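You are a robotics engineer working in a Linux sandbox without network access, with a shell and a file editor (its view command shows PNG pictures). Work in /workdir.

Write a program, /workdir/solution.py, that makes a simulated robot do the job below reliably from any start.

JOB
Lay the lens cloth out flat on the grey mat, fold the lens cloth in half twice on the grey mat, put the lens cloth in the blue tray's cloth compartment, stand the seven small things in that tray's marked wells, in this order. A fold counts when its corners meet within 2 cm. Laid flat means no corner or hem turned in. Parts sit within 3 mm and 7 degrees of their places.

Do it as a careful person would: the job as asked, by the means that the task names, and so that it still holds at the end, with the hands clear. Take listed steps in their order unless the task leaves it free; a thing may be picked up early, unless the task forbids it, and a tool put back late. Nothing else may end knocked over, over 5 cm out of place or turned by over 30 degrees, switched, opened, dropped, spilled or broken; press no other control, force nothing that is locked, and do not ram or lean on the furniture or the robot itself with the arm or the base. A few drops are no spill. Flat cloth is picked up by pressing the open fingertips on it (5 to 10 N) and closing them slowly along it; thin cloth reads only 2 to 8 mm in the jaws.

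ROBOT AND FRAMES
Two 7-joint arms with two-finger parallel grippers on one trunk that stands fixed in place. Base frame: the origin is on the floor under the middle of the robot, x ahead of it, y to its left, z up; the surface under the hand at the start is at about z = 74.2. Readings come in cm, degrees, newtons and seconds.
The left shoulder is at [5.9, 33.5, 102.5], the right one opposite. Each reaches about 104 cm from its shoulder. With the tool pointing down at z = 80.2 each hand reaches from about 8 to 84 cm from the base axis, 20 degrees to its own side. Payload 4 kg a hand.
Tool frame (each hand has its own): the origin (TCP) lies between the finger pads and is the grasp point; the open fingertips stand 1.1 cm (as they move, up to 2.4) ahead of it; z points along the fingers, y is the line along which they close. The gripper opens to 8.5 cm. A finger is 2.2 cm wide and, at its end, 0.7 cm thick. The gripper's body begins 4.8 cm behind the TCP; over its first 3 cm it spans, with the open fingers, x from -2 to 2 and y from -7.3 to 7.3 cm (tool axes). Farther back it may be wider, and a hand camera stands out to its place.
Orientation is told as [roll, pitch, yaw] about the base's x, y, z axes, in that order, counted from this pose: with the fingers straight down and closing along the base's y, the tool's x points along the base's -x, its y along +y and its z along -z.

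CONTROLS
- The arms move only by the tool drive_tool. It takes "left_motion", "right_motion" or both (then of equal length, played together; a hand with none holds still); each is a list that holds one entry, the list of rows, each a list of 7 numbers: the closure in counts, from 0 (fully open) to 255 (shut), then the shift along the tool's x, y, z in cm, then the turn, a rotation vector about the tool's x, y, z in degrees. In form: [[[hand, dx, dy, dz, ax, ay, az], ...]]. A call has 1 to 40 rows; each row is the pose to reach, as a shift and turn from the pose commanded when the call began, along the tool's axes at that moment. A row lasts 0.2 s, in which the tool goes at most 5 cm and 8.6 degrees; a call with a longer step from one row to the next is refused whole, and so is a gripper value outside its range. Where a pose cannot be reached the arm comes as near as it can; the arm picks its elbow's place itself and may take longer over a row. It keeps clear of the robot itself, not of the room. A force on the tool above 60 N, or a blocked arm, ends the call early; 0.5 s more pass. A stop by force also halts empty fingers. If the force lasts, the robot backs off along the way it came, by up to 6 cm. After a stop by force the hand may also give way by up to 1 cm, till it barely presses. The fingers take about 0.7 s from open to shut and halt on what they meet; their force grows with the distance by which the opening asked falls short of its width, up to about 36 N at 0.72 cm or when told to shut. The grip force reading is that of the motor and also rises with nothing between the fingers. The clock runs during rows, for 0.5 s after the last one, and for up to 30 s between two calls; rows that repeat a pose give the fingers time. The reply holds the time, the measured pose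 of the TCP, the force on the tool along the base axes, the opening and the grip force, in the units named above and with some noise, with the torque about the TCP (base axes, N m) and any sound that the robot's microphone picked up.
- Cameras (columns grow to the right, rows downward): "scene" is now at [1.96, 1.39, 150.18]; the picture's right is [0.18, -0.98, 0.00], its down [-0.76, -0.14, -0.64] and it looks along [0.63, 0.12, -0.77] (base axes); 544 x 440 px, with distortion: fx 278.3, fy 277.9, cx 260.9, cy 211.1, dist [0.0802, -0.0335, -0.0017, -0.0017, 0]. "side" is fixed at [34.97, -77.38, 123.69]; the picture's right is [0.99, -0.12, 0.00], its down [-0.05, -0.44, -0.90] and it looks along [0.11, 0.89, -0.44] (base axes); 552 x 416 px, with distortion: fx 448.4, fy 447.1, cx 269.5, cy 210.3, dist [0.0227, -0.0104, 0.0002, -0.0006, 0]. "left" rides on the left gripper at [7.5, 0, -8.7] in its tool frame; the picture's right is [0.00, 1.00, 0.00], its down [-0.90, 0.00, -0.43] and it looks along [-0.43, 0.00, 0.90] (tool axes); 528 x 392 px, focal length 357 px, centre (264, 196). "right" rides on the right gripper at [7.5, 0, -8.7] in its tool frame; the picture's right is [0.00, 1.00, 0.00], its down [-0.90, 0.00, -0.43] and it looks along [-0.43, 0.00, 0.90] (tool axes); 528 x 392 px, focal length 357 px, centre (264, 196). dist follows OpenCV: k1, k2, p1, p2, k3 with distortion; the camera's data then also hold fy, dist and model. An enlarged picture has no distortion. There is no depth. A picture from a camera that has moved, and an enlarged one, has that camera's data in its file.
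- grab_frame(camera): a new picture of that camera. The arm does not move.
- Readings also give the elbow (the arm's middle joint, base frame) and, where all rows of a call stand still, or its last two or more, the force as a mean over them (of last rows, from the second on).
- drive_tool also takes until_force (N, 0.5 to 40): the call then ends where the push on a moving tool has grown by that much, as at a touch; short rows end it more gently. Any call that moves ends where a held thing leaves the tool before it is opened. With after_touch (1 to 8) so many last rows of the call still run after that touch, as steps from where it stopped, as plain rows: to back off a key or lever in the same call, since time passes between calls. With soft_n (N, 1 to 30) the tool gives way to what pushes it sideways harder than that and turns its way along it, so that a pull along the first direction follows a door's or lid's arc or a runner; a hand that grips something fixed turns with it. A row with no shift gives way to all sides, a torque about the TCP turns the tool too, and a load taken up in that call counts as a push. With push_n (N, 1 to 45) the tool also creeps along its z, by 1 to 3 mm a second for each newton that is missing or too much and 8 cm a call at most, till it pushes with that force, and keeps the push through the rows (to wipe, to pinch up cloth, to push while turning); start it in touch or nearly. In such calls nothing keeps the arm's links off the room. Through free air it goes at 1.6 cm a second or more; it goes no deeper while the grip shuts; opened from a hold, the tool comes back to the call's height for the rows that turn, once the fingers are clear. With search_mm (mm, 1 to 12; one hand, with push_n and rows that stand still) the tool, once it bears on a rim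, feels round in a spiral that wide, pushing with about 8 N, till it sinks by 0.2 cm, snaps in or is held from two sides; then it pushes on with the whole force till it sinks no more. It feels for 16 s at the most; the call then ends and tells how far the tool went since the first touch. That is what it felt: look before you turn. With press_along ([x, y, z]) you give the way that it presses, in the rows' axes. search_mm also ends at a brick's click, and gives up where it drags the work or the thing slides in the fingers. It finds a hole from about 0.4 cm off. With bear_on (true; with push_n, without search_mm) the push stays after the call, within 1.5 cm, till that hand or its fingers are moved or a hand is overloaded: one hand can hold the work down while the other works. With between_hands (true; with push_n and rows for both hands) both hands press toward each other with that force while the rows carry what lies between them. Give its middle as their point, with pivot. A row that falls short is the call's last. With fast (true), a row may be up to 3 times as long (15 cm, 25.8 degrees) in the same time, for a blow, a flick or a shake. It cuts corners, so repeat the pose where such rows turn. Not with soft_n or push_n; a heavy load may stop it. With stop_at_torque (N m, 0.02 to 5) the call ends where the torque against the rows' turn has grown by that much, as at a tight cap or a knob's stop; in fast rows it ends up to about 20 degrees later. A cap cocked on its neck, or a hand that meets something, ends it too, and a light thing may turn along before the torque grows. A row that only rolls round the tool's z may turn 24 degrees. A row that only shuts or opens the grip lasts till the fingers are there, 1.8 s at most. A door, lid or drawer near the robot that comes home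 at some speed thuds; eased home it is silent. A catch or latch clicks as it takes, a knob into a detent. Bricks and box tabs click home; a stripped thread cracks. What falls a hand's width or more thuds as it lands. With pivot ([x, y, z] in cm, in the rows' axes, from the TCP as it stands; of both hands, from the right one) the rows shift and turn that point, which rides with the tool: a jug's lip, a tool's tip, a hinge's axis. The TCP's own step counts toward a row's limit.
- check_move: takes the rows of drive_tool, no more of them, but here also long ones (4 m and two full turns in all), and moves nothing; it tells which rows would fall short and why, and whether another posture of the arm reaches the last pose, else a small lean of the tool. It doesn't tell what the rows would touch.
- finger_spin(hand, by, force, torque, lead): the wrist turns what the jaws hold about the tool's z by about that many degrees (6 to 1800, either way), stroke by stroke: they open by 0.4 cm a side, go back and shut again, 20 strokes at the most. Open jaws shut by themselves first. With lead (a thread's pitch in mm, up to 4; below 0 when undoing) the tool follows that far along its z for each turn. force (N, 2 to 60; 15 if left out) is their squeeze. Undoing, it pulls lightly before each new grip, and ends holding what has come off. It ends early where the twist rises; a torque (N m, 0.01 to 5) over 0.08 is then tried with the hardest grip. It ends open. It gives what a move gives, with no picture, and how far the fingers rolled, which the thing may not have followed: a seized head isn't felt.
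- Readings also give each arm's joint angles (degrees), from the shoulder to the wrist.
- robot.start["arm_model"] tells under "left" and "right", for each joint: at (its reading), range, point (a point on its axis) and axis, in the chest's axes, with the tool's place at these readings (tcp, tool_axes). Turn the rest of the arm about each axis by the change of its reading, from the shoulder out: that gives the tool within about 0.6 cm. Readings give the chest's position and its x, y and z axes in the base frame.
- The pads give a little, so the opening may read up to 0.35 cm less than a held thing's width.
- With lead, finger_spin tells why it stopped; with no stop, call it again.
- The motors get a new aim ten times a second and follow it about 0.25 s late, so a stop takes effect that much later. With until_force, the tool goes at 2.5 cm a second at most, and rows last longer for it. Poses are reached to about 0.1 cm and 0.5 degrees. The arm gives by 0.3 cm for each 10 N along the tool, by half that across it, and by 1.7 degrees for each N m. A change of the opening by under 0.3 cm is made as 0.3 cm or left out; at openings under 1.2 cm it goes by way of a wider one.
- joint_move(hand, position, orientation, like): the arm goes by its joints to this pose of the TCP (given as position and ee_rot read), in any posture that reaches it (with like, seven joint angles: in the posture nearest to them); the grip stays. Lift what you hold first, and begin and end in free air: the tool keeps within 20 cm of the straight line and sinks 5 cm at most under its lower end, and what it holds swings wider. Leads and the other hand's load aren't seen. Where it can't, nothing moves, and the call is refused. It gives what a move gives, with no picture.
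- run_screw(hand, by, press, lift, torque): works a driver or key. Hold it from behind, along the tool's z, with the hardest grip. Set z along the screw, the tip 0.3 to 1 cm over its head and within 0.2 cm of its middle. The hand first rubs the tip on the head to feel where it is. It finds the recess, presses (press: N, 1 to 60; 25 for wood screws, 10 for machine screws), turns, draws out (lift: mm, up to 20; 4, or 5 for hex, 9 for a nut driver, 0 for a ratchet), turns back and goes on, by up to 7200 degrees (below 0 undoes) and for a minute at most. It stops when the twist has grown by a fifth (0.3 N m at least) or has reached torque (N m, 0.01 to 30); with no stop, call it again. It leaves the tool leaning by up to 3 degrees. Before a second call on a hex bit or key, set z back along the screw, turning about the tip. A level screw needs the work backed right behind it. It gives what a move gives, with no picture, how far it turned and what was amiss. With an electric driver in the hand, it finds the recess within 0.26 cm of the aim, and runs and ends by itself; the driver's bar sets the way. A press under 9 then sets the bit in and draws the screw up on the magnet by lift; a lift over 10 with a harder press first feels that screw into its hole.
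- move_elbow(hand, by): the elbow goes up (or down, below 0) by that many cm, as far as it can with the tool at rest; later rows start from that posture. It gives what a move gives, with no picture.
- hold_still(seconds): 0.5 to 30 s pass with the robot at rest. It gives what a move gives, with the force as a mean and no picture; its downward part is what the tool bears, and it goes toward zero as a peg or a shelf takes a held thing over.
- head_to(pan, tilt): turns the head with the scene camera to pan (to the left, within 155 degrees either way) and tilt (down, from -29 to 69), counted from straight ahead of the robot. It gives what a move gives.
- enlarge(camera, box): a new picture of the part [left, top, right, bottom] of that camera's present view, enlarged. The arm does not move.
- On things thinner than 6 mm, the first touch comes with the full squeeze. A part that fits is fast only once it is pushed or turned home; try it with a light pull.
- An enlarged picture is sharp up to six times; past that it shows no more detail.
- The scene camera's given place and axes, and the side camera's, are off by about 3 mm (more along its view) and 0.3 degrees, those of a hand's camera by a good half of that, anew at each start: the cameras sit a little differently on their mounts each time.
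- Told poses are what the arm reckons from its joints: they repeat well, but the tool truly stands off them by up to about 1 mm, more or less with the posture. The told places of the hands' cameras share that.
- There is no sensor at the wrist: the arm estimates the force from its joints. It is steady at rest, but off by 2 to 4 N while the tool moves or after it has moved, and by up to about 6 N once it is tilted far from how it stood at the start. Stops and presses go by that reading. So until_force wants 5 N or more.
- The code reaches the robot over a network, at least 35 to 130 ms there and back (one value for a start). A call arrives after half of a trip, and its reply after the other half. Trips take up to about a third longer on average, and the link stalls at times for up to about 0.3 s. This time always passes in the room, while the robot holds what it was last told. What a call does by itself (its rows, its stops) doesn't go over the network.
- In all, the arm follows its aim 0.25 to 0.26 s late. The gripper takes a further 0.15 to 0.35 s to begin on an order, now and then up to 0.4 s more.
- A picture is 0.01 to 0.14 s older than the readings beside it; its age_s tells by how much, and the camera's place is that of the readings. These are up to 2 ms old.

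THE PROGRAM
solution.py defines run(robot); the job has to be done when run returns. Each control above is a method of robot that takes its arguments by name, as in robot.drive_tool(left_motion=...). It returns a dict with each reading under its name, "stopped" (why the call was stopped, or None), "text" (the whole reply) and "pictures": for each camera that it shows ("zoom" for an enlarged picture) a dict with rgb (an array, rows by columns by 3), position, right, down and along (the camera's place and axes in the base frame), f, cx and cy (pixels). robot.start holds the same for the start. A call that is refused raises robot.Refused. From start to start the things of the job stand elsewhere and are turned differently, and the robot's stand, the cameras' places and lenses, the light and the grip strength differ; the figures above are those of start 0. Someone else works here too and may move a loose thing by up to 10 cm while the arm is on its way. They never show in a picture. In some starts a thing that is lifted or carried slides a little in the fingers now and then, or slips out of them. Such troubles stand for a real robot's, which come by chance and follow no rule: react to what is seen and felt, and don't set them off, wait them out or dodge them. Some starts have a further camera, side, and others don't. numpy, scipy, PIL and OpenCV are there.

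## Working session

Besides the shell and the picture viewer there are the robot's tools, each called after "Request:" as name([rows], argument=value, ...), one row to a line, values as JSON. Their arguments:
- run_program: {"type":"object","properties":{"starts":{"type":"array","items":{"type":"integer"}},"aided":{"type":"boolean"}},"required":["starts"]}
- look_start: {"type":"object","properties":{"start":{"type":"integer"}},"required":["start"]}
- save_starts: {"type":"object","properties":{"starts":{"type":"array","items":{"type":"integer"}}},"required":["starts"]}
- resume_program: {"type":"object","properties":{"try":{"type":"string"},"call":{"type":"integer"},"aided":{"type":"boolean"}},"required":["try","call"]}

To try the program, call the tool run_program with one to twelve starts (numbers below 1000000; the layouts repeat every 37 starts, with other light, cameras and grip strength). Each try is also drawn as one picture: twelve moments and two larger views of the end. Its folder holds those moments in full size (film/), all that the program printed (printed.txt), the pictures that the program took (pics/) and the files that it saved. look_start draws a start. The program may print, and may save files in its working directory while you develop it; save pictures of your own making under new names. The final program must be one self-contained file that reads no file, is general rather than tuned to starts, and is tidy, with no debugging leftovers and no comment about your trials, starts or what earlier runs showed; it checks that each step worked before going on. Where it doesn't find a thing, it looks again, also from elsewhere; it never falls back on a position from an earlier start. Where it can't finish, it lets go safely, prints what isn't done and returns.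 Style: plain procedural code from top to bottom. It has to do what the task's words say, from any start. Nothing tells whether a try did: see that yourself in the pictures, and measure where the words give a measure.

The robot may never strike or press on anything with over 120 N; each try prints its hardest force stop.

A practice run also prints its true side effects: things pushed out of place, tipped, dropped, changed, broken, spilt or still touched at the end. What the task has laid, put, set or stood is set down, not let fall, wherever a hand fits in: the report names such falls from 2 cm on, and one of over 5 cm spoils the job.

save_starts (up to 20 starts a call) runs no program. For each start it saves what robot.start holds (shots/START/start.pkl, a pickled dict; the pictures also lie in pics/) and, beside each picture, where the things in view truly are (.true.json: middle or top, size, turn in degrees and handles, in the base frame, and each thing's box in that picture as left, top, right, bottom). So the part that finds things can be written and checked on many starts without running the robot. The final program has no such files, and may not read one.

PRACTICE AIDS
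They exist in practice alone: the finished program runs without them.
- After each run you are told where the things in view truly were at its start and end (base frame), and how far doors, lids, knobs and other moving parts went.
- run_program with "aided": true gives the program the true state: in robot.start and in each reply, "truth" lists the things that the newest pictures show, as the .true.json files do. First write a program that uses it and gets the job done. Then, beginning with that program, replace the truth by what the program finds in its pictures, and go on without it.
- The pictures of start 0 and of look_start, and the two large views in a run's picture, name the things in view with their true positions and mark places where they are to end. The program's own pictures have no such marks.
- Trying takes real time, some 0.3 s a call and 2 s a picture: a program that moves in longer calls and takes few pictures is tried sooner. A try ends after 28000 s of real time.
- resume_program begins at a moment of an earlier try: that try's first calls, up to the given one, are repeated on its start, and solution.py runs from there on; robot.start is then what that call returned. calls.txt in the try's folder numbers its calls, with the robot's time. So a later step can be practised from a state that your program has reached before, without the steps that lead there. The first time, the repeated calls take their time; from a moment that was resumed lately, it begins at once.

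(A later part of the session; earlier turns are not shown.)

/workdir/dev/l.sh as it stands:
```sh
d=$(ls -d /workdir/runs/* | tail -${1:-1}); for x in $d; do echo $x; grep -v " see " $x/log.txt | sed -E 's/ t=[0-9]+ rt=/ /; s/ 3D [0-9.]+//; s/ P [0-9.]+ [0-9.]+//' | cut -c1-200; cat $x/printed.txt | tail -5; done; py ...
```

View /tmp/a.png

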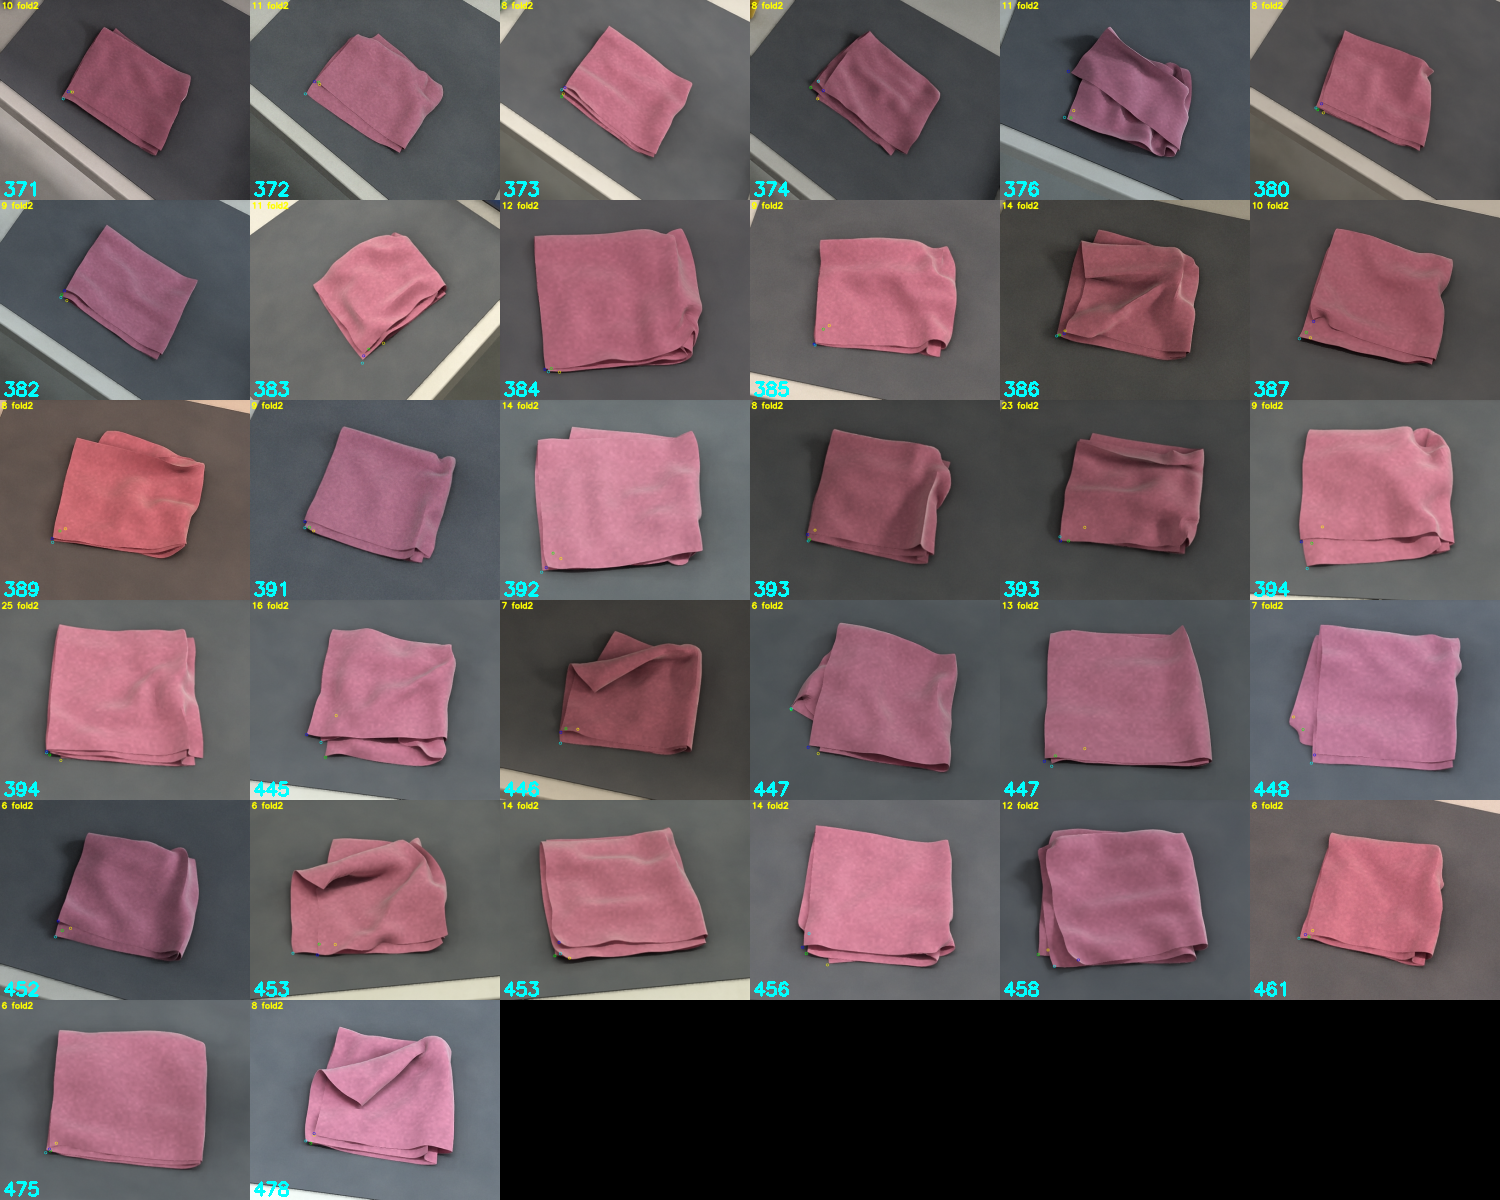

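```bash
cd /workdir; for r in 069 071 088; do echo $r FLAT $(cat runs/${r}_*/log.txt | grep -c FLAT) FOLD1 $(cat runs/${r}_*/log.txt | grep -c FOLD1); done; sed -E 's/#[0-9]+ //; s/ rt=[0-9]+//; s/ +/ /g' runs/088_start445/log.txt | cut -c1-200 | sed -n 1,140p
```

```text
069 FLAT 8 FOLD1 8
071 FLAT 20 FOLD1 19
088 FLAT 20 FOLD1 20
 settle left
 settle right
 tray True [-0.16 0.09 -0.12] 0.39 T01
t=83 survey 7 of 7 ['cover gla up [-17.5 55.6] sc 0.33 fit 0.00 err [-0.04 -0.04] tilt 0 dyaw -1.0', 'cover gla up [-3.9 28.5] sc 0.27 fit 0.00 err [-0.09 -0.13] tilt 0 dyaw -7.0'] V02
t=88 see 1 share 0.21 size [11.67 24.98] gaps [1.61 2.12 3.6 0.48] 0.22 [[5.3, 39.9], [12.1, 32.8], [18.4, 19.0], [6.5, 33.2]]
 pinch left [14.11 20. ] -160 [-0. -0.] cost 0 w 0.21 err 0.09
 lay [0.21] 48.94
t=124 see 2 share 0.38 size [14.88 33.65] gaps [1.7 7.53 0.41 4.55] 0.4 [[-11.3, -9.4], [3.4, -12.0], [12.3, 15.0], [-4.1, 5.5]]
 pinch left [12.16 12.86] -94 [-0. -0.] cost 20 w 0.29 err 0.08
 pinch right [-8.43 -7.64] -274 [0. 0.] cost 0 w 0.25 err 0.06
 lay [0.29, 0.29] 33.08
 two: 48.68 1 8.54
t=163 see 3 share 0.46 size [21.65 36.78] gaps [ 1.5 11.98 12.55 0.12] 0.47 [[8.1, -18.6], [-10.9, -2.5], [7.6, 18.5], [-7.3, 3.1]]
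 pinch left [-2.8 -1.06] -154 [-0. -0.] cost 15 w 0.25 err 0.13
 pinch right [ 8.38 -15.7 ] -246 [-0. 0.] cost 32 w 0.29 err 0.09
 lay [0.25, 0.29] 18.49
 two: -54.04 -1 17
t=201 see 4 share 0.68 size [28.31 28.12] gaps [0.15 5.28 0.99 5.01] 0.71 [[-20.1, -9.6], [2.3, -13.7], [10.6, 13.9], [-14.6, 12.1]]
 pinch left [ 8.2 11.57] -107 [-0. -0.] cost 0 w 0.87 err 0.06
 pinch right [ 1.59 -10.54] -287 [0. 0.] cost 0 w 0.25 err 0.06
 lay [0.84, 0.25] 26.57
 two: 16.74 1 17
t=240 see 5 share 0.87 size [28.7 29.81] gaps [0. 2.66 0.29 1.52] 0.87 [[-7.9, -15.2], [16.2, -13.6], [18.5, 15.2], [-7.4, 11.9]]
 drag [[-7.1, 11.0], [-5.6, -14.2]] [[-6.2, 0.8], [-7.1, 0.2]]
t=256 see 6 share 0.93 size [29.6 29.4] gaps [0. 1.34 0. 1.26] 0.95 [[-14.8, -14.7], [14.2, -14.3], [15.2, 14.2], [-13.1, 12.7]]
 drag [[14.1, 13.3], [12.9, -13.3]] [[3.2, 0.9], [3.2, -0.1]]
t=272 see 7 share 0.95 size [29.57 29.76] gaps [0. 1.59 0. 0.67] 0.99 [[-12.4, -13.9], [17.0, -14.5], [18.1, 15.0], [-10.2, 13.6]]
 pinch left [-8.71 11.95] -91 [-0. -0.] cost 0 w 0.25 err 0.01
 pinch right [ -9.56 -11.91] -271 [0. 0.] cost 0 w 0.21 err 0.08
 lay [0.25, 0.21] 25.45
 two: 1.21 -1 17
t=310 see 8 share 0.88 size [28.22 30.08] gaps [0.11 2.8 0.38 0.4 ] 0.91 [[-20.0, -13.5], [8.3, -12.1], [6.5, 17.3], [-19.7, 14.2]]
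 drag [[5.5, 16.2], [7.0, -11.2]] [[8.1, -1.2], [6.6, -1.6]]
t=327 see 9 share 0.96 size [29.49 29.86] gaps [0. 1.53 0.5 0.19] 0.99 [[-14.8, -14.6], [14.4, -13.5], [13.4, 16.1], [-15.3, 13.7]]
 pinch left [10.81 13.3 ] -88 [ 0. -0.] cost 0 w 1.12 err 0.05
 pinch right [ 11.38 -10.96] -268 [-0. 0.] cost 0 w 0.21 err 0.12
 lay [1.12, 0.21] 24.99
 two: -1.6 1 17
t=365 see 10 share 0.87 size [28.66 29.76] gaps [0. 1.65 0.55 3.19] 0.89 [[-6.3, -16.8], [16.3, -14.3], [18.8, 14.6], [-7.6, 11.7]]
 drag [[-6.9, 10.7], [-4.4, -15.7]] [[-6.1, 1.2], [-8.4, 0.5]]
t=381 see 11 share 0.94 size [29.2 29.8] gaps [0.1 0.73 0. 0.5 ] 0.97 [[-15.3, -14.5], [13.6, -14.4], [13.8, 14.8], [-14.7, 14.5]]
 drag [[12.7, 13.8], [12.3, -13.4]] [[4.0, 0.2], [4.0, -0.4]]
t=396 see 12 share 0.97 size [29.72 29.81] gaps [0. 0.46 0.2 0.11] 1.0 [[-12.9, -14.6], [16.7, -14.7], [16.9, 14.9], [-12.5, 14.7]]
OPENING 4.9
t=396 FLAT [ 16.7 -14.7] [[0.0,0.0,0.0],[-29.6,0.1,0.5],[0.3,29.6,0.0],[-29.1,29.4,0.8]] P 29.6 29.4 XY 42.0 3D 42.0 top 75.2
 pinch left [ 1.92 13.29] -90 [ 0. -0.] cost 0 w 0.21 err 0.04
 pinch right [ 1.99 -13.11] -270 [-0. 0.] cost 0 w 0.21 err 0.16
t=428 see 13 share 0.49 size [14.99 30. ] gaps [0. 0. 0.21 0.01] 0.52 [[-14.1, -14.8], [-14.3, -14.7], [-14.4, 15.0], [-14.0, 14.3]]
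t=428 FOLD1 [15. 30.] [-14.3 -14.7] [[0.0,0.0,0.2],[0.2,-0.1,0.5],[-0.0,29.7,0.0],[0.4,29.0,1.1]] P 0.2 0.8 XY 29.8 3D 29.8 top 75.4
t=432 corner l top [-14. 13.9] tips [[-0.5, 1.1]] [-14.3 -14.7] [[0.0,0.0,0.2],[0.2,-0.1,0.5],[-0.0,29.7,0.0],[0.4,29.0,1.1]] P 0.2 0.8 XY 29.8 3D 29.8 top 75.4
 stroke [-11.9 11.8] [-0.5 1.1] z 74.22
t=445 corner l top [-14.3 14.8] tips [[-0.2, 0.2]] [-14.4 -14.7] [[0.0,0.0,0.0],[-0.1,0.6,0.0],[0.1,29.7,0.0],[0.2,29.9,0.9]] P 0.6 0.2 XY 29.9 3D 29.9 top 75.7
t=450 corner r top [-11.8 -13.7] tips [[-2.6, -0.9]] [-14.4 -14.7] [[0.0,0.0,0.0],[-0.1,0.6,0.0],[0.1,29.7,0.0],[0.2,29.9,0.9]] P 0.6 0.2 XY 29.9 3D 29.9 top 75.7
 stroke [ -9.6 -11.6] [-2.3 -0.9] z 74.22
t=463 corner r top [-13.4 -14.5] tips [[-2.4, -0.1]] [-14.4 -14.7] [[0.0,0.0,0.1],[-1.5,0.1,0.0],[0.1,29.7,0.0],[-0.1,29.3,1.0]] P 1.5 0.4 XY 29.7 3D 29.7 top 76.2
 stroke [-11.3 -12.3] [-2.4 -0.1] z 74.22
t=477 corner r top [-14.2 -14.4] tips [[-2.2, -0.1], [0.1, -0.3]] [-14.4 -14.7] [[0.0,0.0,0.2],[-2.2,0.3,0.0],[0.2,29.8,0.1],[-0.1,29.3,1.0]] P 2.2 0.6 XY 29.8 3D 29.8 top 76.6
t=479 corner l top [-14.4 14. ] tips [[-0.0, 0.9]] [-14.4 -14.7] [[0.0,0.0,0.2],[-2.2,0.3,0.0],[0.2,29.8,0.1],[-0.1,29.3,1.0]] P 2.2 0.6 XY 29.8 3D 29.8 top 76.6
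t=479 RESULT False [-14.4 -14.7] [[0.0,0.0,0.2],[-2.2,0.3,0.0],[0.2,29.8,0.1],[-0.1,29.3,1.0]] P 2.2 0.6 XY 29.8 3D 29.8 top 76.6
t=483 see 14 share 0.5 size [15.84 30.11] gaps [0.39 0.63 0.48 0.24] 0.5 [[-16.6, -14.4], [-14.4, -14.7], [-14.3, 15.1], [-14.6, 14.6]]
 pinch left [-9.26 8.54] -203 [-0. 0.] cost 30 w 0.21 err 0.33
 pinch right [-14.12 -12.47] -275 [0. 0.] cost 0 w 1.04 err 0.26
 lay [0.21, 1.04] 20.78
 two: 4.63 -1 17
t=521 see 15 share 0.49 size [24.71 28.26] gaps [ 8.49 0.22 0.39 12.13] 0.52 [[-18.4, -12.0], [-17.0, -11.9], [5.1, 6.1], [-21.1, 14.3]]
 pinch left [1.2 5.65] -122 [-0. -0.] cost 0 w 0.25 err 0.0
 pinch right [-8.62 -8.76] -302 [0. 0.] cost 0 w 0.21 err 0.01
 lay [0.25, 0.21] 28.32
 two: 31.68 1 17
t=559 see 16 share 0.63 size [25.62 30.7 ] gaps [ 1.43 2.6 0.62 11.5 ] 0.64 [[7.6, -21.0], [6.5, -8.2], [16.2, 15.7], [-3.3, 4.4]]
 pinch left [1.83 4.03] -65 [ 0. -0.] cost 0 w 0.21 err 0.04
 pinch right [ 11.49 -17.03] -260 [-0. 0.] cost 15 w 0.29 err 0.09
 drive_tool stopped in row 10 (right hand): the held thing left the tool; the commanded pose is now the measured one
 lay [0.21, 0.0] 34.1
 two: -24.9 -1 17
t=599 see 17 share 0.47 size [22.62 29.1 ] gaps [ 7.54 2.26 10.04 0. ] 0.51 [[6.6, 15.1], [16.5, 10.1], [3.5, 26.0], [-14.5, 18.5]]
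 pinch left [-13.13 15.69] -140 [-0. -0.] cost 43 w 0.29 err 0.09
 pinch right [12.83 10.56] -140 [3.08 2.55] cost 6 w 0.21 err 0.12
 lay [0.29, 0.21] 27.99
 two: -84.71 1 8.54
t=642 see 18 share 0.51 size [23.52 30.71] gaps [ 2.89 2.74 1.19 13.44] 0.5 [[-8.8, 6.4], [8.6, -15.7], [-0.4, 3.3], [4.0, 19.0]]
 pinch left [-0.88 4.07] -154 [-0. -0.] cost 45 w 0.29 err 0.47
 pinch right [ 8.99 -12.94] -142 [-0. -0.] cost 0 w 1.01 err 0.65
 lay [0.21, 1.01] 18.11
 two: -38.44 -1 17
t=679 see 19 share 0.72 size [29.34 24.54] gaps [0. 4.85 0.77 0.13] 0.74 [[-13.1, 12.4], [-19.5, -10.9], [9.1, -8.2], [5.7, 13.5]]
 drag [[-18.6, -9.4], [7.8, -7.2]] [[4.2, -7.8], [5.4, -11.2]]
t=703 see 20 share 0.83 size [29.6 28.8] gaps [4.08 1.28 0.37 0. ] 0.85 [[-14.6, 9.5], [-15.5, -18.8], [13.7, -19.3], [9.1, 9.5]]
 drag [[8.7, 8.2], [12.7, -18.0]] [[3.7, 2.3], [3.7, 0.7]]
t=721 see 21 share 0.87 size [29.85 29.54] gaps [1.64 1.46 0.47 0. ] 0.9 [[-14.4, 8.8], [-13.3, -19.9], [16.0, -18.6], [11.8, 10.9]]
 drag [[-12.6, -18.4], [14.8, -17.4]] [[-1.3, 0.8], [-0.7, -1.0]]
t=744 see 22 share 0.88 size [29.86 29.61] gaps [1.08 1.56 1.18 0.16] 0.91 [[-14.3, 8.8], [-14.1, -19.6], [15.2, -19.3], [12.0, 10.2]]
 pinch left [10.45 7.78] -85 [ 0. -0.] cost 0 w 1.08 err 0.06
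 pinch right [ 12.72 -16.92] -265 [-0. 0.] cost 0 w 0.29 err 0.08
 lay [1.08, 0.29] 25.78
 two: -5.16 1 17
t=782 see 23 share 0.91 size [28.76 29.4 ] gaps [0.37 0.35 0.19 0.65] 0.93 [[-8.3, 14.5], [-7.9, -15.0], [20.3, -14.0], [20.1, 13.4]]
 drag [[-7.4, 13.1], [-7.1, -13.7]] [[-6.3, 0.7], [-6.5, -0.3]]
t=800 see 24 share 0.97 size [29.8 29.8] gaps [0.47 0. 0. 0. ] 1.0 [[-13.6, 15.0], [-13.5, -14.8], [15.9, -14.7], [16.0, 14.1]]
OPENING 4.9
t=800 FLAT [ 15.9 -14.7] [[0.0,0.0,0.3],[-29.4,-0.1,0.0],[0.2,28.8,0.2],[-29.4,29.7,0.3]] P 29.4 29.6 XY 41.8 3D 41.8 top 75.1
 pinch left [ 1.14 13.1 ] -90 [-0. -0.] cost 0 w 0.21 err 0.11
 pinch right [ 1.06 -13.3 ] -270 [0. 0.] cost 0 w 0.21 err 0.01
t=832 see 25 share 0.47 size [14.88 30.11] gaps [0. 0.13 2.06 0. ] 0.51 [[-14.3, 15.2], [-12.7, -14.1], [-10.0, -13.8], [-14.5, 14.6]]
t=832 FOLD1 [14.9 30.1] [-10. -13.8] [[0.0,0.0,2.4],[-2.7,-0.3,0.7],[-4.4,28.4,0.0],[-4.2,29.0,0.5]] P 2.7 0.6 XY 29.3 3D 29.4 top 76.9
t=836 corner l top [-14.3 14.6] tips [[-0.0, 0.3]] [-10. -13.8] [[0.0,0.0,2.4],[-2.7,-0.3,0.7],[-4.4,28.4,0.0],[-4.2,29.0,0.5]] P 2.7 0.6 XY 29.3 3D 29.4 top 76.9
t=841 corner r top [-12.5 -13.4] tips [[0.1, -0.4], [1.3, -0.7]] [-10. -13.8] [[0.0,0.0,2.4],[-2.7,-0.3,0.7],[-4.4,28.4,0.0],[-4.2,29.0,0.5]] P 2.7 0.6 XY 29.3 3D 29.4 top 76.9
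 stroke [-10.3 -11.3] [ 1.3 -0.7] z 74.22
t=854 corner r top [-11.6 -13.6] tips [[-0.0, -0.4]] [ -9.7 -13.7] [[0.0,0.0,1.5],[-2.6,-1.0,1.6],[-4.7,28.3,0.0],[-4.8,28.4,0.4]] P 2.8 0.1 XY 29.5 3D 29.5 top 76.8
t=857 corner l top [-14.7 14.4] tips [[0.0, 0.2]] [ -9.7 -13.7] [[0.0,0.0,1.5],[-2.6,-1.0,1.6],[-4.7,28.3,0.0],[-4.8,28.4,0.4]] P 2.8 0.1 XY 29.5 3D 29.5 top 76.8
t=860 see 26 share 0.46 size [14.84 29.84] gaps [0. 0. 2.54 0. ] 0.49 [[-14.6, 14.7], [-12.3, -14.7], [-9.7, -13.7], [-14.5, 14.6]]
t=860 SQUARED [14.8 29.8] depth [13.2 13.2] [ -9.7 -13.7] [[0.0,0.0,1.5],[-2.6,-1.0,1.6],[-4.7,28.3,0.0],[-4.8,28.4,0.4]] P 2.8 0.1 XY 29.5 3D 29.5 top 76.8
 hems [0. 0.]
 hems [0.36 1.32]
 hems [1.08 1.98]
 shut {'right': (0.29, 22, [-12.5, 0.2]), 'left': (0.21, 18, [-0.5, 0.2])}
 settle right
t=943 see 27 share 0.26 size [16.98 14.73] gaps [0.54 1.97 1.43 0.59] 0.26 [[-13.1, 7.9], [-10.3, 5.1], [-15.3, 5.6], [-13.6, 6.3]]
t=943 FOLD2 [17. 14.7] [-15.3 5.6] [[0.0,0.0,0.0],[5.0,-0.5,0.3],[1.7,0.7,0.0],[2.2,2.3,0.4]] P 5.0 1.7 XY 5.0 3D 5.0 top 77.9
t=954 corner r top [-12.9 7.5] tips [[-0.1, 0.3], [-0.7, -1.2], [-2.4, -1.8]] [-15.3 5.6] [[0.0,0.0,0.0],[5.0,-0.5,0.3],[1.7,0.7,0.0],[2.2,2.3,0.4]] P 5.0 1.7 XY 5.0 3D 5.0 top 77.9
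 goal [-13.7 6.5] SPREAD 3.12
 stroke [-11.2 5.7] [-0.9 -1.1] z 74.36
t=972 corner r top [-14.1 6.7] tips [[0.0, 0.1], [-1.3, -1.1]] [-15.3 5.6] [[0.0,0.0,0.0],[5.4,-0.8,-0.1],[1.1,0.2,0.0],[1.2,1.3,0.2]] P 5.5 1.1 XY 5.5 3D 5.5 top 77.7
 goal [-13.7 6.5] SPREAD 1.95
t=972 ALIGNED mat False [-15.3 5.6] [[0.0,0.0,0.0],[5.4,-0.8,-0.1],[1.1,0.2,0.0],[1.2,1.3,0.2]] P 5.5 1.1 XY 5.5 3D 5.5 top 77.7
t=972 RESULT False [-15.3 5.6] [[0.0,0.0,0.0],[5.4,-0.8,-0.1],[1.1,0.2,0.0],[1.2,1.3,0.2]] P 5.5 1.1 XY 5.5 3D 5.5 top 77.7
t=980 see 28 share 0.25 size [16.4 14.8] gaps [0.25 0.91 0.65 0.37] 0.25 [[-14.1, 6.9], [-9.9, 4.8], [-15.3, 5.6], [-14.2, 5.8]]
 pinch left [-12.05 4.18] -100 [-0. -0.] cost 0 w 0.4 err 0.02
 lay [0.4] 48.74
t=1016 see 29 share 0.22 size [17.6 18.8] gaps [0.05 9.6 0. 1.44] 0.23 [[10.6, 15.9], [-5.4, -2.5], [8.9, 15.5], [10.6, 14.9]]
t=1016 late
```

```bash
cd /workdir; cat dev/vs.py; python3 dev/vs.py 088_start475 200 :48
```

```text
import sys,glob,numpy as np,cv2
run=sys.argv[1]; w=int(sys.argv[2]) if len(sys.argv)>2 else 170; sl=sys.argv[3] if len(sys.argv)>3 else ':9'; pat=sys.argv[4] if len(sys.argv)>4 else 'v*.png'
rows=[]
for d in sorted(sum([glob.glob(f'/workdir/runs/{r}*' if '_' not in r else f'/workdir/runs/{r}') for r in run.split(',')],[])):
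    fs=eval('sorted(glob.glob(d+"/"+pat))['+sl+']')
    ims=[cv2.resize(cv2.imread(f),(w,w),interpolation=cv2.INTER_AREA) for f in fs]
    if ims: cv2.putText(ims[0],d.split('start')[1],(3,w-5),0,0.6,(255,255,0),2); rows.append(ims)
n=max(map(len,rows))
if len(rows)==1 and n>5:
    r=rows[0]; n=1600//w; rows=[r[i:i+n] for i in range(0,len(r),n)]
cv2.imwrite('/tmp/a.png',np.vstack([np.hstack(r+[np.zeros((w,w,3),np.uint8)]*(n-len(r))) for r in rows]))
```

View /tmp/a.png

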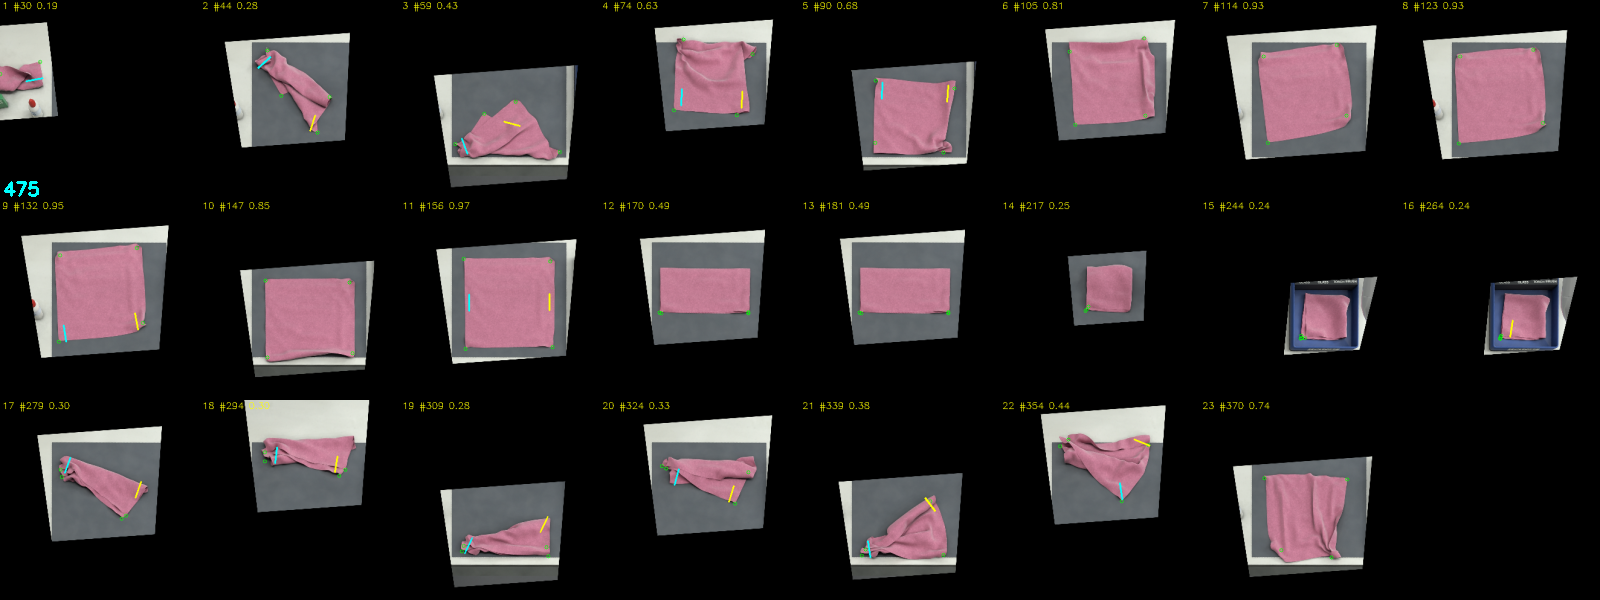

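```bash
cd /workdir; f(){ sed -E 's/#[0-9]+ //; s/ rt=[0-9]+//; s/ +/ /g' $1 | cut -c1-210 | awk '/FOLD1/{p=1} p{print} /RESULT/{if(p){n=1}} n&&/see/{p=0;n=0;print "..."}' | grep -v "^ lay\|^ two"; }; for s in 456 458 471 453; do echo == $s; f runs/088_start$s/log.txt | sed -E 's/(corner . top .*\]\]) \[ ?-?[0-9.]+ +-?[0-9.]+ ?\] \[\[0.0,0.0,[0-9.]+\],/\1 | /; s/ XY.*//' ; done; grep -n "OPENING" dev/base.py dev/bench.py
```

```text
== 456
t=396 FOLD1 [15. 30.] [-14.1 -12.6] [[0.0,0.0,0.0],[-0.0,-1.0,0.1],[0.2,28.7,0.0],[-0.1,28.7,0.7]] P 1.0 0.3
t=400 corner l top [-13.7 16. ] tips [[-0.1, 0.2]] | [-0.0,-1.0,0.1],[0.2,28.7,0.0],[-0.1,28.7,0.7]] P 1.0 0.3
t=404 corner r top [-14.1 -13.9] tips [[0.0, -0.1]] | [-0.0,-1.0,0.1],[0.2,28.7,0.0],[-0.1,28.7,0.7]] P 1.0 0.3
t=409 see 13 share 0.49 size [14.96 30. ] gaps [0. 0.36 0.05 0.19] 0.5 [[-14.1, -13.6], [-14.1, -12.6], [-13.8, 16.1], [-14.1, 16.1]]
t=409 SQUARED [15. 30.] depth [14.5 14.6] [-14.1 -12.6] [[0.0,0.0,0.0],[-0.0,-1.0,0.1],[0.2,28.7,0.0],[-0.1,28.7,0.7]] P 1.0 0.3
 hems [0. 0.]
 hems [0.81 1.05]
 hems [0.69 1.2 ]
 hems [0.75 1.26]
 hems [0.81 1.5 ]
 hems [0.81 1.68]
t=463 see 14 share 0.48 size [14.88 29.6 ] gaps [0. 0.42 0.19 0. ] 0.49 [[-13.9, -13.2], [-14.1, -12.6], [-13.6, 16.2], [-13.8, 15.2]]
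t=463 RESULT False [-14.1 -12.6] [[0.0,0.0,0.0],[0.2,-0.6,0.0],[0.4,28.8,0.0],[0.2,27.8,0.8]] P 0.6 1.0
t=464 see 15 share 0.48 size [14.87 29.6 ] gaps [0. 0.41 0.19 0. ] 0.49 [[-13.9, -13.2], [-14.1, -12.6], [-13.6, 16.2], [-13.8, 15.2]]
...
t=706 FOLD1 [14.9 29.9] [-12.9 -12.4] [[0.0,0.0,0.0],[-1.7,-0.4,2.1],[-1.5,28.0,0.2],[-1.6,28.8,0.0]] P 1.7 0.8
t=711 corner l top [-14.3 16.7] tips [[-0.1, -0.1]] | [-1.7,-0.4,2.1],[-1.5,28.0,0.2],[-1.6,28.8,0.0]] P 1.7 0.8
t=716 corner r top [-14.1 -12.3] tips [[0.2, 0.0], [1.2, -0.4], [2.6, -0.8]] | [-1.7,-0.4,2.1],[-1.5,28.0,0.2],[-1.6,28.8,0.0]] P 1.7 0.8
 stroke [-12. -10.2] [ 2.4 -0.7] z 74.22
t=730 corner r top [-12. -13.3] tips [[-1.5, -0.2]] | [1.2,-0.1,1.3],[-0.9,28.8,0.0],[-1.3,29.1,0.1]] P 1.2 0.5
 stroke [ -9.9 -11.2] [-1.5 -0.2] z 74.22
t=743 corner r top [-13.5 -13.3] tips [[-0.7, -0.3]] | [0.4,-0.1,1.3],[-0.2,28.8,0.1],[-0.5,29.1,0.1]] P 0.4 0.4
t=746 corner l top [-14.4 16. ] tips [[-0.2, 0.1]] | [0.4,-0.1,1.3],[-0.2,28.8,0.1],[-0.5,29.1,0.1]] P 0.4 0.4
t=749 see 24 share 0.49 size [14.83 29.8 ] gaps [0. 0. 0.41 0. ] 0.51 [[-14.6, 15.9], [-13.8, -13.3], [-14.2, -13.2], [-14.3, 15.6]]
t=749 SQUARED [14.8 29.8] depth [14.4 14.8] [-14.2 -13.2] [[0.0,0.0,0.0],[0.4,-0.1,1.3],[-0.2,28.8,0.1],[-0.5,29.1,0.1]] P 0.4 0.4
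 hems [0.48 0.3 ]
 hems [1.23 1.11]
 shut {'right': (0.25, 22, [-13.9, 1.0]), 'left': (0.29, 18, [-0.5, 1.2])}
 settle left
 settle right
t=820 see 25 share 0.27 size [16.77 15.86] gaps [0.65 1.6 1.95 0.52] 0.27 [[-13.3, 7.5], [-14.7, 4.9], [-13.9, 7.1], [-11.9, 6.9]]
t=820 FOLD2 [16.8 15.9] [-13.9 7.1] [[0.0,0.0,0.7],[-0.8,-2.2,0.0],[2.0,-0.2,1.2],[0.6,0.4,0.9]] P 2.3 1.5
t=831 corner r top [-13.4 7. ] tips [[-0.0, 0.2], [-0.7, -0.1], [-1.7, -2.0]] | [-0.8,-2.2,0.0],[2.0,-0.2,1.2],[0.6,0.4,0.9]] P 2.3 1.5
 goal [-13.6 6.4] SPREAD 2.83
t=831 ALIGNED mat False [-13.9 7.1] [[0.0,0.0,0.7],[-0.8,-2.2,0.0],[2.0,-0.2,1.2],[0.6,0.4,0.9]] P 2.3 1.5
t=831 RESULT False [-13.9 7.1] [[0.0,0.0,0.7],[-0.8,-2.2,0.0],[2.0,-0.2,1.2],[0.6,0.4,0.9]] P 2.3 1.5
t=839 see 26 share 0.27 size [16.77 15.86] gaps [0.64 1.6 1.98 0.52] 0.27 [[-13.3, 7.5], [-14.7, 4.9], [-13.9, 7.1], [-11.9, 6.9]]
...
== 458
t=262 FOLD1 [15.3 30.8] [ -8.9 -10.4] [[0.0,0.0,0.2],[-0.2,-1.6,0.0],[1.9,29.3,0.4],[1.4,28.1,0.0]] P 1.6 1.3
t=266 corner l top [-7.7 17.9] tips [[0.7, 1.2], [-0.0, 0.0]] | [-0.2,-1.6,0.0],[1.9,29.3,0.4],[1.4,28.1,0.0]] P 1.6 1.3
 stroke [-5.6 15.8] [0.7 1.2] z 74.22
t=280 corner l top [-6.9 19. ] tips [[-0.0, 0.2]] | [-1.2,-0.5,0.0],[1.9,29.4,0.3],[1.9,29.2,0.4]] P 1.3 0.2
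t=285 corner r top [-10.3 -10.7] tips [[-0.0, 0.0]] | [-1.2,-0.5,0.0],[1.9,29.4,0.3],[1.9,29.2,0.4]] P 1.3 0.2
t=288 see 9 share 0.5 size [15.68 30. ] gaps [1.29 0.45 0. 0. ] 0.49 [[-10.1, -10.9], [-8.9, -10.4], [-7.0, 19.0], [-7.0, 18.8]]
t=288 SQUARED [15.7 30. ] depth [14.5 13.3] [ -8.9 -10.4] [[0.0,0.0,0.0],[-1.2,-0.5,0.0],[1.9,29.4,0.3],[1.9,29.2,0.4]] P 1.3 0.2
 hems [0. 0.]
 hems [0.36 0.36]
 hems [0.84 1.05]
 hems [1.05 1.26]
 shut {'left': (0.38, 22, [-7.6, 4.1]), 'right': (0.53, 18, [5.3, 2.9])}
 drive_tool stopped in row 5 (right hand): the held thing left the tool; the commanded pose is now the measured one
t=342 see 10 share 0.41 size [15.07 25.69] gaps [1.86 0. 0. 0.01] 0.42 [[-9.1, -8.6], [-9.0, -8.1], [-7.2, 16.7], [-6.0, 16.2]]
t=342 RESULT False [-9. -8.1] [[0.0,0.0,0.2],[-0.1,-0.5,0.2],[1.8,24.8,0.2],[3.0,24.3,0.3]] P 0.5 1.3
t=343 see 11 share 0.41 size [15.08 25.71] gaps [1.86 0. 0.01 0.03] 0.42 [[-9.1, -8.6], [-9.0, -8.1], [-7.2, 16.7], [-6.0, 16.2]]
...
t=778 FOLD1 [15.1 30.1] [ -8.9 -12. ] [[0.0,0.0,0.2],[0.0,-0.6,0.2],[0.4,28.9,0.5],[0.6,28.4,1.1]] P 0.6 0.5
t=782 corner l top [-8.4 17. ] tips [[-0.1, 0.1]] | [0.0,-0.6,0.2],[0.4,28.9,0.5],[0.6,28.4,1.1]] P 0.6 0.5
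t=786 corner r top [ -9. -12.3] tips [[0.0, -0.0]] | [0.0,-0.6,0.2],[0.4,28.9,0.5],[0.6,28.4,1.1]] P 0.6 0.5
t=790 see 26 share 0.5 size [15.09 30.01] gaps [1.47 0.47 0.01 0.06] 0.5 [[-8.4, 16.9], [-8.3, 16.4], [-8.9, -12.6], [-8.9, -12.0]]
t=790 SQUARED [15.1 30. ] depth [14.6 14. ] [ -8.9 -12. ] [[0.0,0.0,0.2],[0.0,-0.6,0.2],[0.4,28.9,0.5],[0.6,28.4,1.1]] P 0.6 0.5
 hems [0. 0.]
 hems [1.23 1.32]
 shut {'left': (0.56, 22, [-8.3, 2.6]), 'right': (0.49, 18, [5.0, 2.5])}
t=841 see 27 share 0.26 size [15.8 16. ] gaps [2.06 1.22 1.26 0.99] 0.27 [[-8.8, 6.8], [-8.7, 4.6], [-6.9, 7.3], [-7.3, 8.2]]
t=841 FOLD2 [15.8 16. ] [-7.3 8.2] [[0.0,0.0,0.0],[0.4,-0.9,0.0],[-1.5,-1.4,0.3],[-1.4,-3.6,1.3]] P 1.0 2.2
t=852 corner r top [-8.3 4.7] tips [[1.1, 3.7], [-0.2, 2.2]] | [0.4,-0.9,0.0],[-1.5,-1.4,0.3],[-1.4,-3.6,1.3]] P 1.0 2.2
 goal [-7.9 7. ] SPREAD 3.85
 stroke [-6.6 3. ] [0.5 2.5] z 74.36
t=872 corner r top [-7.7 7.3] tips [[0.9, 2.2], [-0.1, 1.7]] | [0.0,-2.0,0.0],[-1.2,-0.3,0.4],[-1.2,-2.3,1.4]] P 2.0 2.0
 goal [-7.9 7. ] SPREAD 2.64
t=872 ALIGNED mat False [-6.9 9.3] [[0.0,0.0,0.0],[0.0,-2.0,0.0],[-1.2,-0.3,0.4],[-1.2,-2.3,1.4]] P 2.0 2.0
t=872 RESULT False [-6.9 9.3] [[0.0,0.0,0.0],[0.0,-2.0,0.0],[-1.2,-0.3,0.4],[-1.2,-2.3,1.4]] P 2.0 2.0
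t=879 see 28 share 0.27 size [15.86 16.3 ] gaps [2. 0.23 1.67 1.13] 0.27 [[-8.1, 9.0], [-8.1, 7.0], [-6.9, 7.3], [-6.9, 9.3]]
...
== 471
t=415 FOLD1 [16.6 30.8] [-12.5 -14.6] [[0.0,0.0,0.0],[-3.3,1.9,0.0],[-1.5,29.7,0.0],[-0.9,30.8,0.0]] P 3.8 1.3
t=419 corner l top [-13.6 15.9] tips [[0.2, 0.5], [-0.4, -0.6]] | [-3.3,1.9,0.0],[-1.5,29.7,0.0],[-0.9,30.8,0.0]] P 3.8 1.3
t=424 corner r top [-15.9 -13. ] tips [[0.0, 0.1], [3.4, -1.8]] | [-3.3,1.9,0.0],[-1.5,29.7,0.0],[-0.9,30.8,0.0]] P 3.8 1.3
 stroke [-13.8 -10.9] [ 2.2 -1.2] z 74.22
t=438 corner r top [-14.3 -13.9] tips [[-0.0, -0.0], [3.0, -1.4]] | [-3.0,1.4,0.0],[-3.3,29.5,0.0],[-2.8,30.5,0.0]] P 3.3 1.1
 stroke [-12.2 -11.8] [ 2.3 -1. ] z 74.22
t=451 corner r top [-12.3 -15.1] tips [[0.1, 0.0], [1.0, -0.3]] | [-0.9,0.3,0.0],[-3.4,29.5,0.0],[-3.2,29.5,0.1]] P 0.9 0.2
t=454 corner l top [-14.1 14. ] tips [[-0.3, 0.5]] | [-0.9,0.3,0.0],[-3.4,29.5,0.0],[-3.2,29.5,0.1]] P 0.9 0.2
t=458 see 11 share 0.5 size [15.51 30.08] gaps [0. 0.56 0.47 0. ] 0.49 [[-11.9, -14.9], [-11.0, -15.2], [-14.4, 14.3], [-14.2, 14.3]]
t=458 SQUARED [15.5 30.1] depth [13.2 15.8] [-11. -15.2] [[0.0,0.0,0.0],[-0.9,0.3,0.0],[-3.4,29.5,0.0],[-3.2,29.5,0.1]] P 0.9 0.2
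 hems [0. 0.]
 hems [0.33 0.33]
 hems [0.81 1.08]
 hems [0.84 1.02]
 hems [0.84 1.05]
 hems [0.84 1.08]
t=512 see 12 share 0.49 size [15.29 30.1 ] gaps [0.08 0.24 0.74 0. ] 0.49 [[-12.2, -14.1], [-11.0, -15.2], [-14.4, 14.3], [-13.2, 14.1]]
t=512 RESULT False [-11. -15.2] [[0.0,0.0,0.0],[-1.2,1.1,0.0],[-3.4,29.5,0.0],[-2.2,29.3,0.2]] P 1.6 1.2
t=513 see 13 share 0.49 size [15.3 30.1] gaps [0.08 0.25 0.76 0. ] 0.49 [[-12.2, -14.1], [-11.0, -15.2], [-14.4, 14.3], [-13.2, 14.1]]
...
== 453
t=203 FOLD1 [15.1 29.9] [-15.9 -12.1] [[0.0,0.0,0.2],[0.3,0.7,0.2],[0.7,29.5,0.0],[0.6,29.6,0.0]] P 0.8 0.1
t=207 corner l top [-15.4 17.6] tips [[-0.1, -0.1]] | [0.3,0.7,0.2],[0.7,29.5,0.0],[0.6,29.6,0.0]] P 0.8 0.1
t=211 corner r top [-15.6 -11.4] tips [[-0.3, -0.4]] | [0.3,0.7,0.2],[0.7,29.5,0.0],[0.6,29.6,0.0]] P 0.8 0.1
t=214 see 7 share 0.49 size [15.14 29.9 ] gaps [0. 0. 0.07 0.16] 0.52 [[-15.9, -12.1], [-15.6, -11.4], [-15.3, 17.5], [-15.2, 17.4]]
t=214 SQUARED [15.1 29.9] depth [15.1 14.2] [-15.9 -12.1] [[0.0,0.0,0.2],[0.3,0.7,0.2],[0.7,29.5,0.0],[0.6,29.6,0.0]] P 0.8 0.1
 hems [0.36 0.39]
 hems [0.99 0.75]
 hems [1.2 0.87]
 hems [1.29 0.93]
 hems [1.35 1.02]
 shut {'left': (0.2, 22, [-15.5, 2.9]), 'right': (0.2, 18, [-2.1, 2.4])}
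 settle left
 settle right
t=285 see 8 share 0.27 size [16.06 17.64] gaps [4.69 0.16 2.02 2.41] 0.27 [[-13.1, 6.5], [-13.3, 4.8], [-14.5, 6.9], [-13.9, 9.4]]
t=285 FOLD2 [16.1 17.6] [-13.1 6.5] [[0.0,0.0,0.0],[-0.2,-1.7,0.0],[-0.8,2.9,0.0],[-1.4,0.4,0.2]] P 1.7 2.6
t=285 RESULT False [-13.1 6.5] [[0.0,0.0,0.0],[-0.2,-1.7,0.0],[-0.8,2.9,0.0],[-1.4,0.4,0.2]] P 1.7 2.6
t=286 see 9 share 0.27 size [16.06 17.64] gaps [4.69 0.16 2.02 2.41] 0.27 [[-13.1, 6.5], [-13.3, 4.8], [-14.5, 6.9], [-13.9, 9.4]]
...
t=652 FOLD1 [15.2 29.8] [-15.9 -11.8] [[0.0,0.0,0.0],[1.0,0.3,0.1],[0.7,29.1,0.9],[0.6,28.9,1.3]] P 1.0 0.2
t=656 corner l top [-15.4 16.7] tips [[0.2, 0.4]] | [1.0,0.3,0.1],[0.7,29.1,0.9],[0.6,28.9,1.3]] P 1.0 0.2
t=660 corner r top [-14.7 -11.2] tips [[-1.2, -0.5]] | [1.0,0.3,0.1],[0.7,29.1,0.9],[0.6,28.9,1.3]] P 1.0 0.2
 stroke [-12.6 -9. ] [-1.2 -0.5] z 74.22
t=672 corner r top [-15.9 -11.6] tips [[-0.2, 0.2]] | [-0.1,0.1,0.0],[0.7,29.1,0.9],[0.6,28.9,1.3]] P 0.1 0.2
t=674 corner l top [-15.3 16.8] tips [[0.1, 0.3]] | [-0.1,0.1,0.0],[0.7,29.1,0.9],[0.6,28.9,1.3]] P 0.1 0.2
t=678 see 22 share 0.5 size [15.37 30. ] gaps [0. 1.17 0.26 0. ] 0.51 [[-15.9, -11.8], [-15.2, 17.3], [-15.3, 17.1], [-16.0, -11.7]]
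t=678 SQUARED [15.4 30. ] depth [15. 14.5] [-15.9 -11.8] [[0.0,0.0,0.0],[-0.1,0.1,0.0],[0.7,29.1,0.9],[0.6,28.9,1.3]] P 0.1 0.2
 hems [0.6 0.36]
 hems [0.93 0.93]
 hems [1.32 1.32]
 shut {'left': (0.4, 22, [-15.3, 3.1]), 'right': (0.24, 18, [-2.0, 2.7])}
 settle left
 settle right
t=739 see 23 share 0.24 size [15.08 15.25] gaps [0.46 0.62 0.48 0.3 ] 0.26 [[-15.0, 6.1], [-15.2, 5.6], [-14.1, 5.6], [-15.1, 4.7]]
t=739 FOLD2 [15.1 15.2] [-15. 6.1] [[0.0,0.0,0.7],[-0.1,-1.4,0.2],[-0.2,-0.5,1.3],[0.9,-0.5,1.6]] P 1.4 1.1
t=750 corner r top [-13.4 5.5] tips [[-1.2, 0.5]] | [-0.1,-1.4,0.2],[-0.2,-0.5,1.3],[0.9,-0.5,1.6]] P 1.4 1.1
 goal [-14.6 6. ] SPREAD 1.28
 stroke [-11.6 3.7] [-1.4 0.5] z 74.36
t=769 corner r top [-14.7 6.5] tips [[-1.3, -1.1], [-0.6, -0.4]] | [0.0,-1.5,0.0],[-1.1,-0.4,1.1],[-0.4,-0.1,1.2]] P 1.5 0.8
 goal [-14.6 6. ] SPREAD 1.68
t=769 ALIGNED mat False [-15.1 6.2] [[0.0,0.0,0.2],[0.0,-1.5,0.0],[-1.1,-0.4,1.1],[-0.4,-0.1,1.2]] P 1.5 0.8
t=769 RESULT False [-15.1 6.2] [[0.0,0.0,0.2],[0.0,-1.5,0.0],[-1.1,-0.4,1.1],[-0.4,-0.1,1.2]] P 1.5 0.8
t=776 see 24 share 0.26 size [15.84 15.42] gaps [1.25 1.07 0.72 0.56] 0.28 [[-15.1, 6.2], [-16.2, 5.8], [-15.5, 6.1], [-15.1, 4.7]]
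...
dev/base.py:18:FULL_OPENING = 8.53
dev/base.py:25:PINCH_OPENING = 5.5
dev/base.py:154:    return float(np.clip(255 * (1 - opening / FULL_OPENING), 0, 255))
dev/base.py:171:            S["opening"][hand] = FULL_OPENING * (1 - rows[-1][0] / 255)
dev/base.py:212:    S.update(robot=robot, now=robot.start, opening={h: FULL_OPENING for h in HANDS},
dev/bench.py:105:    go(hand, dict(p=p, yaw=wrist_yaw(hand, p, yaw), lean=(0, 0), opening=FULL_OPENING), rest=2)
```

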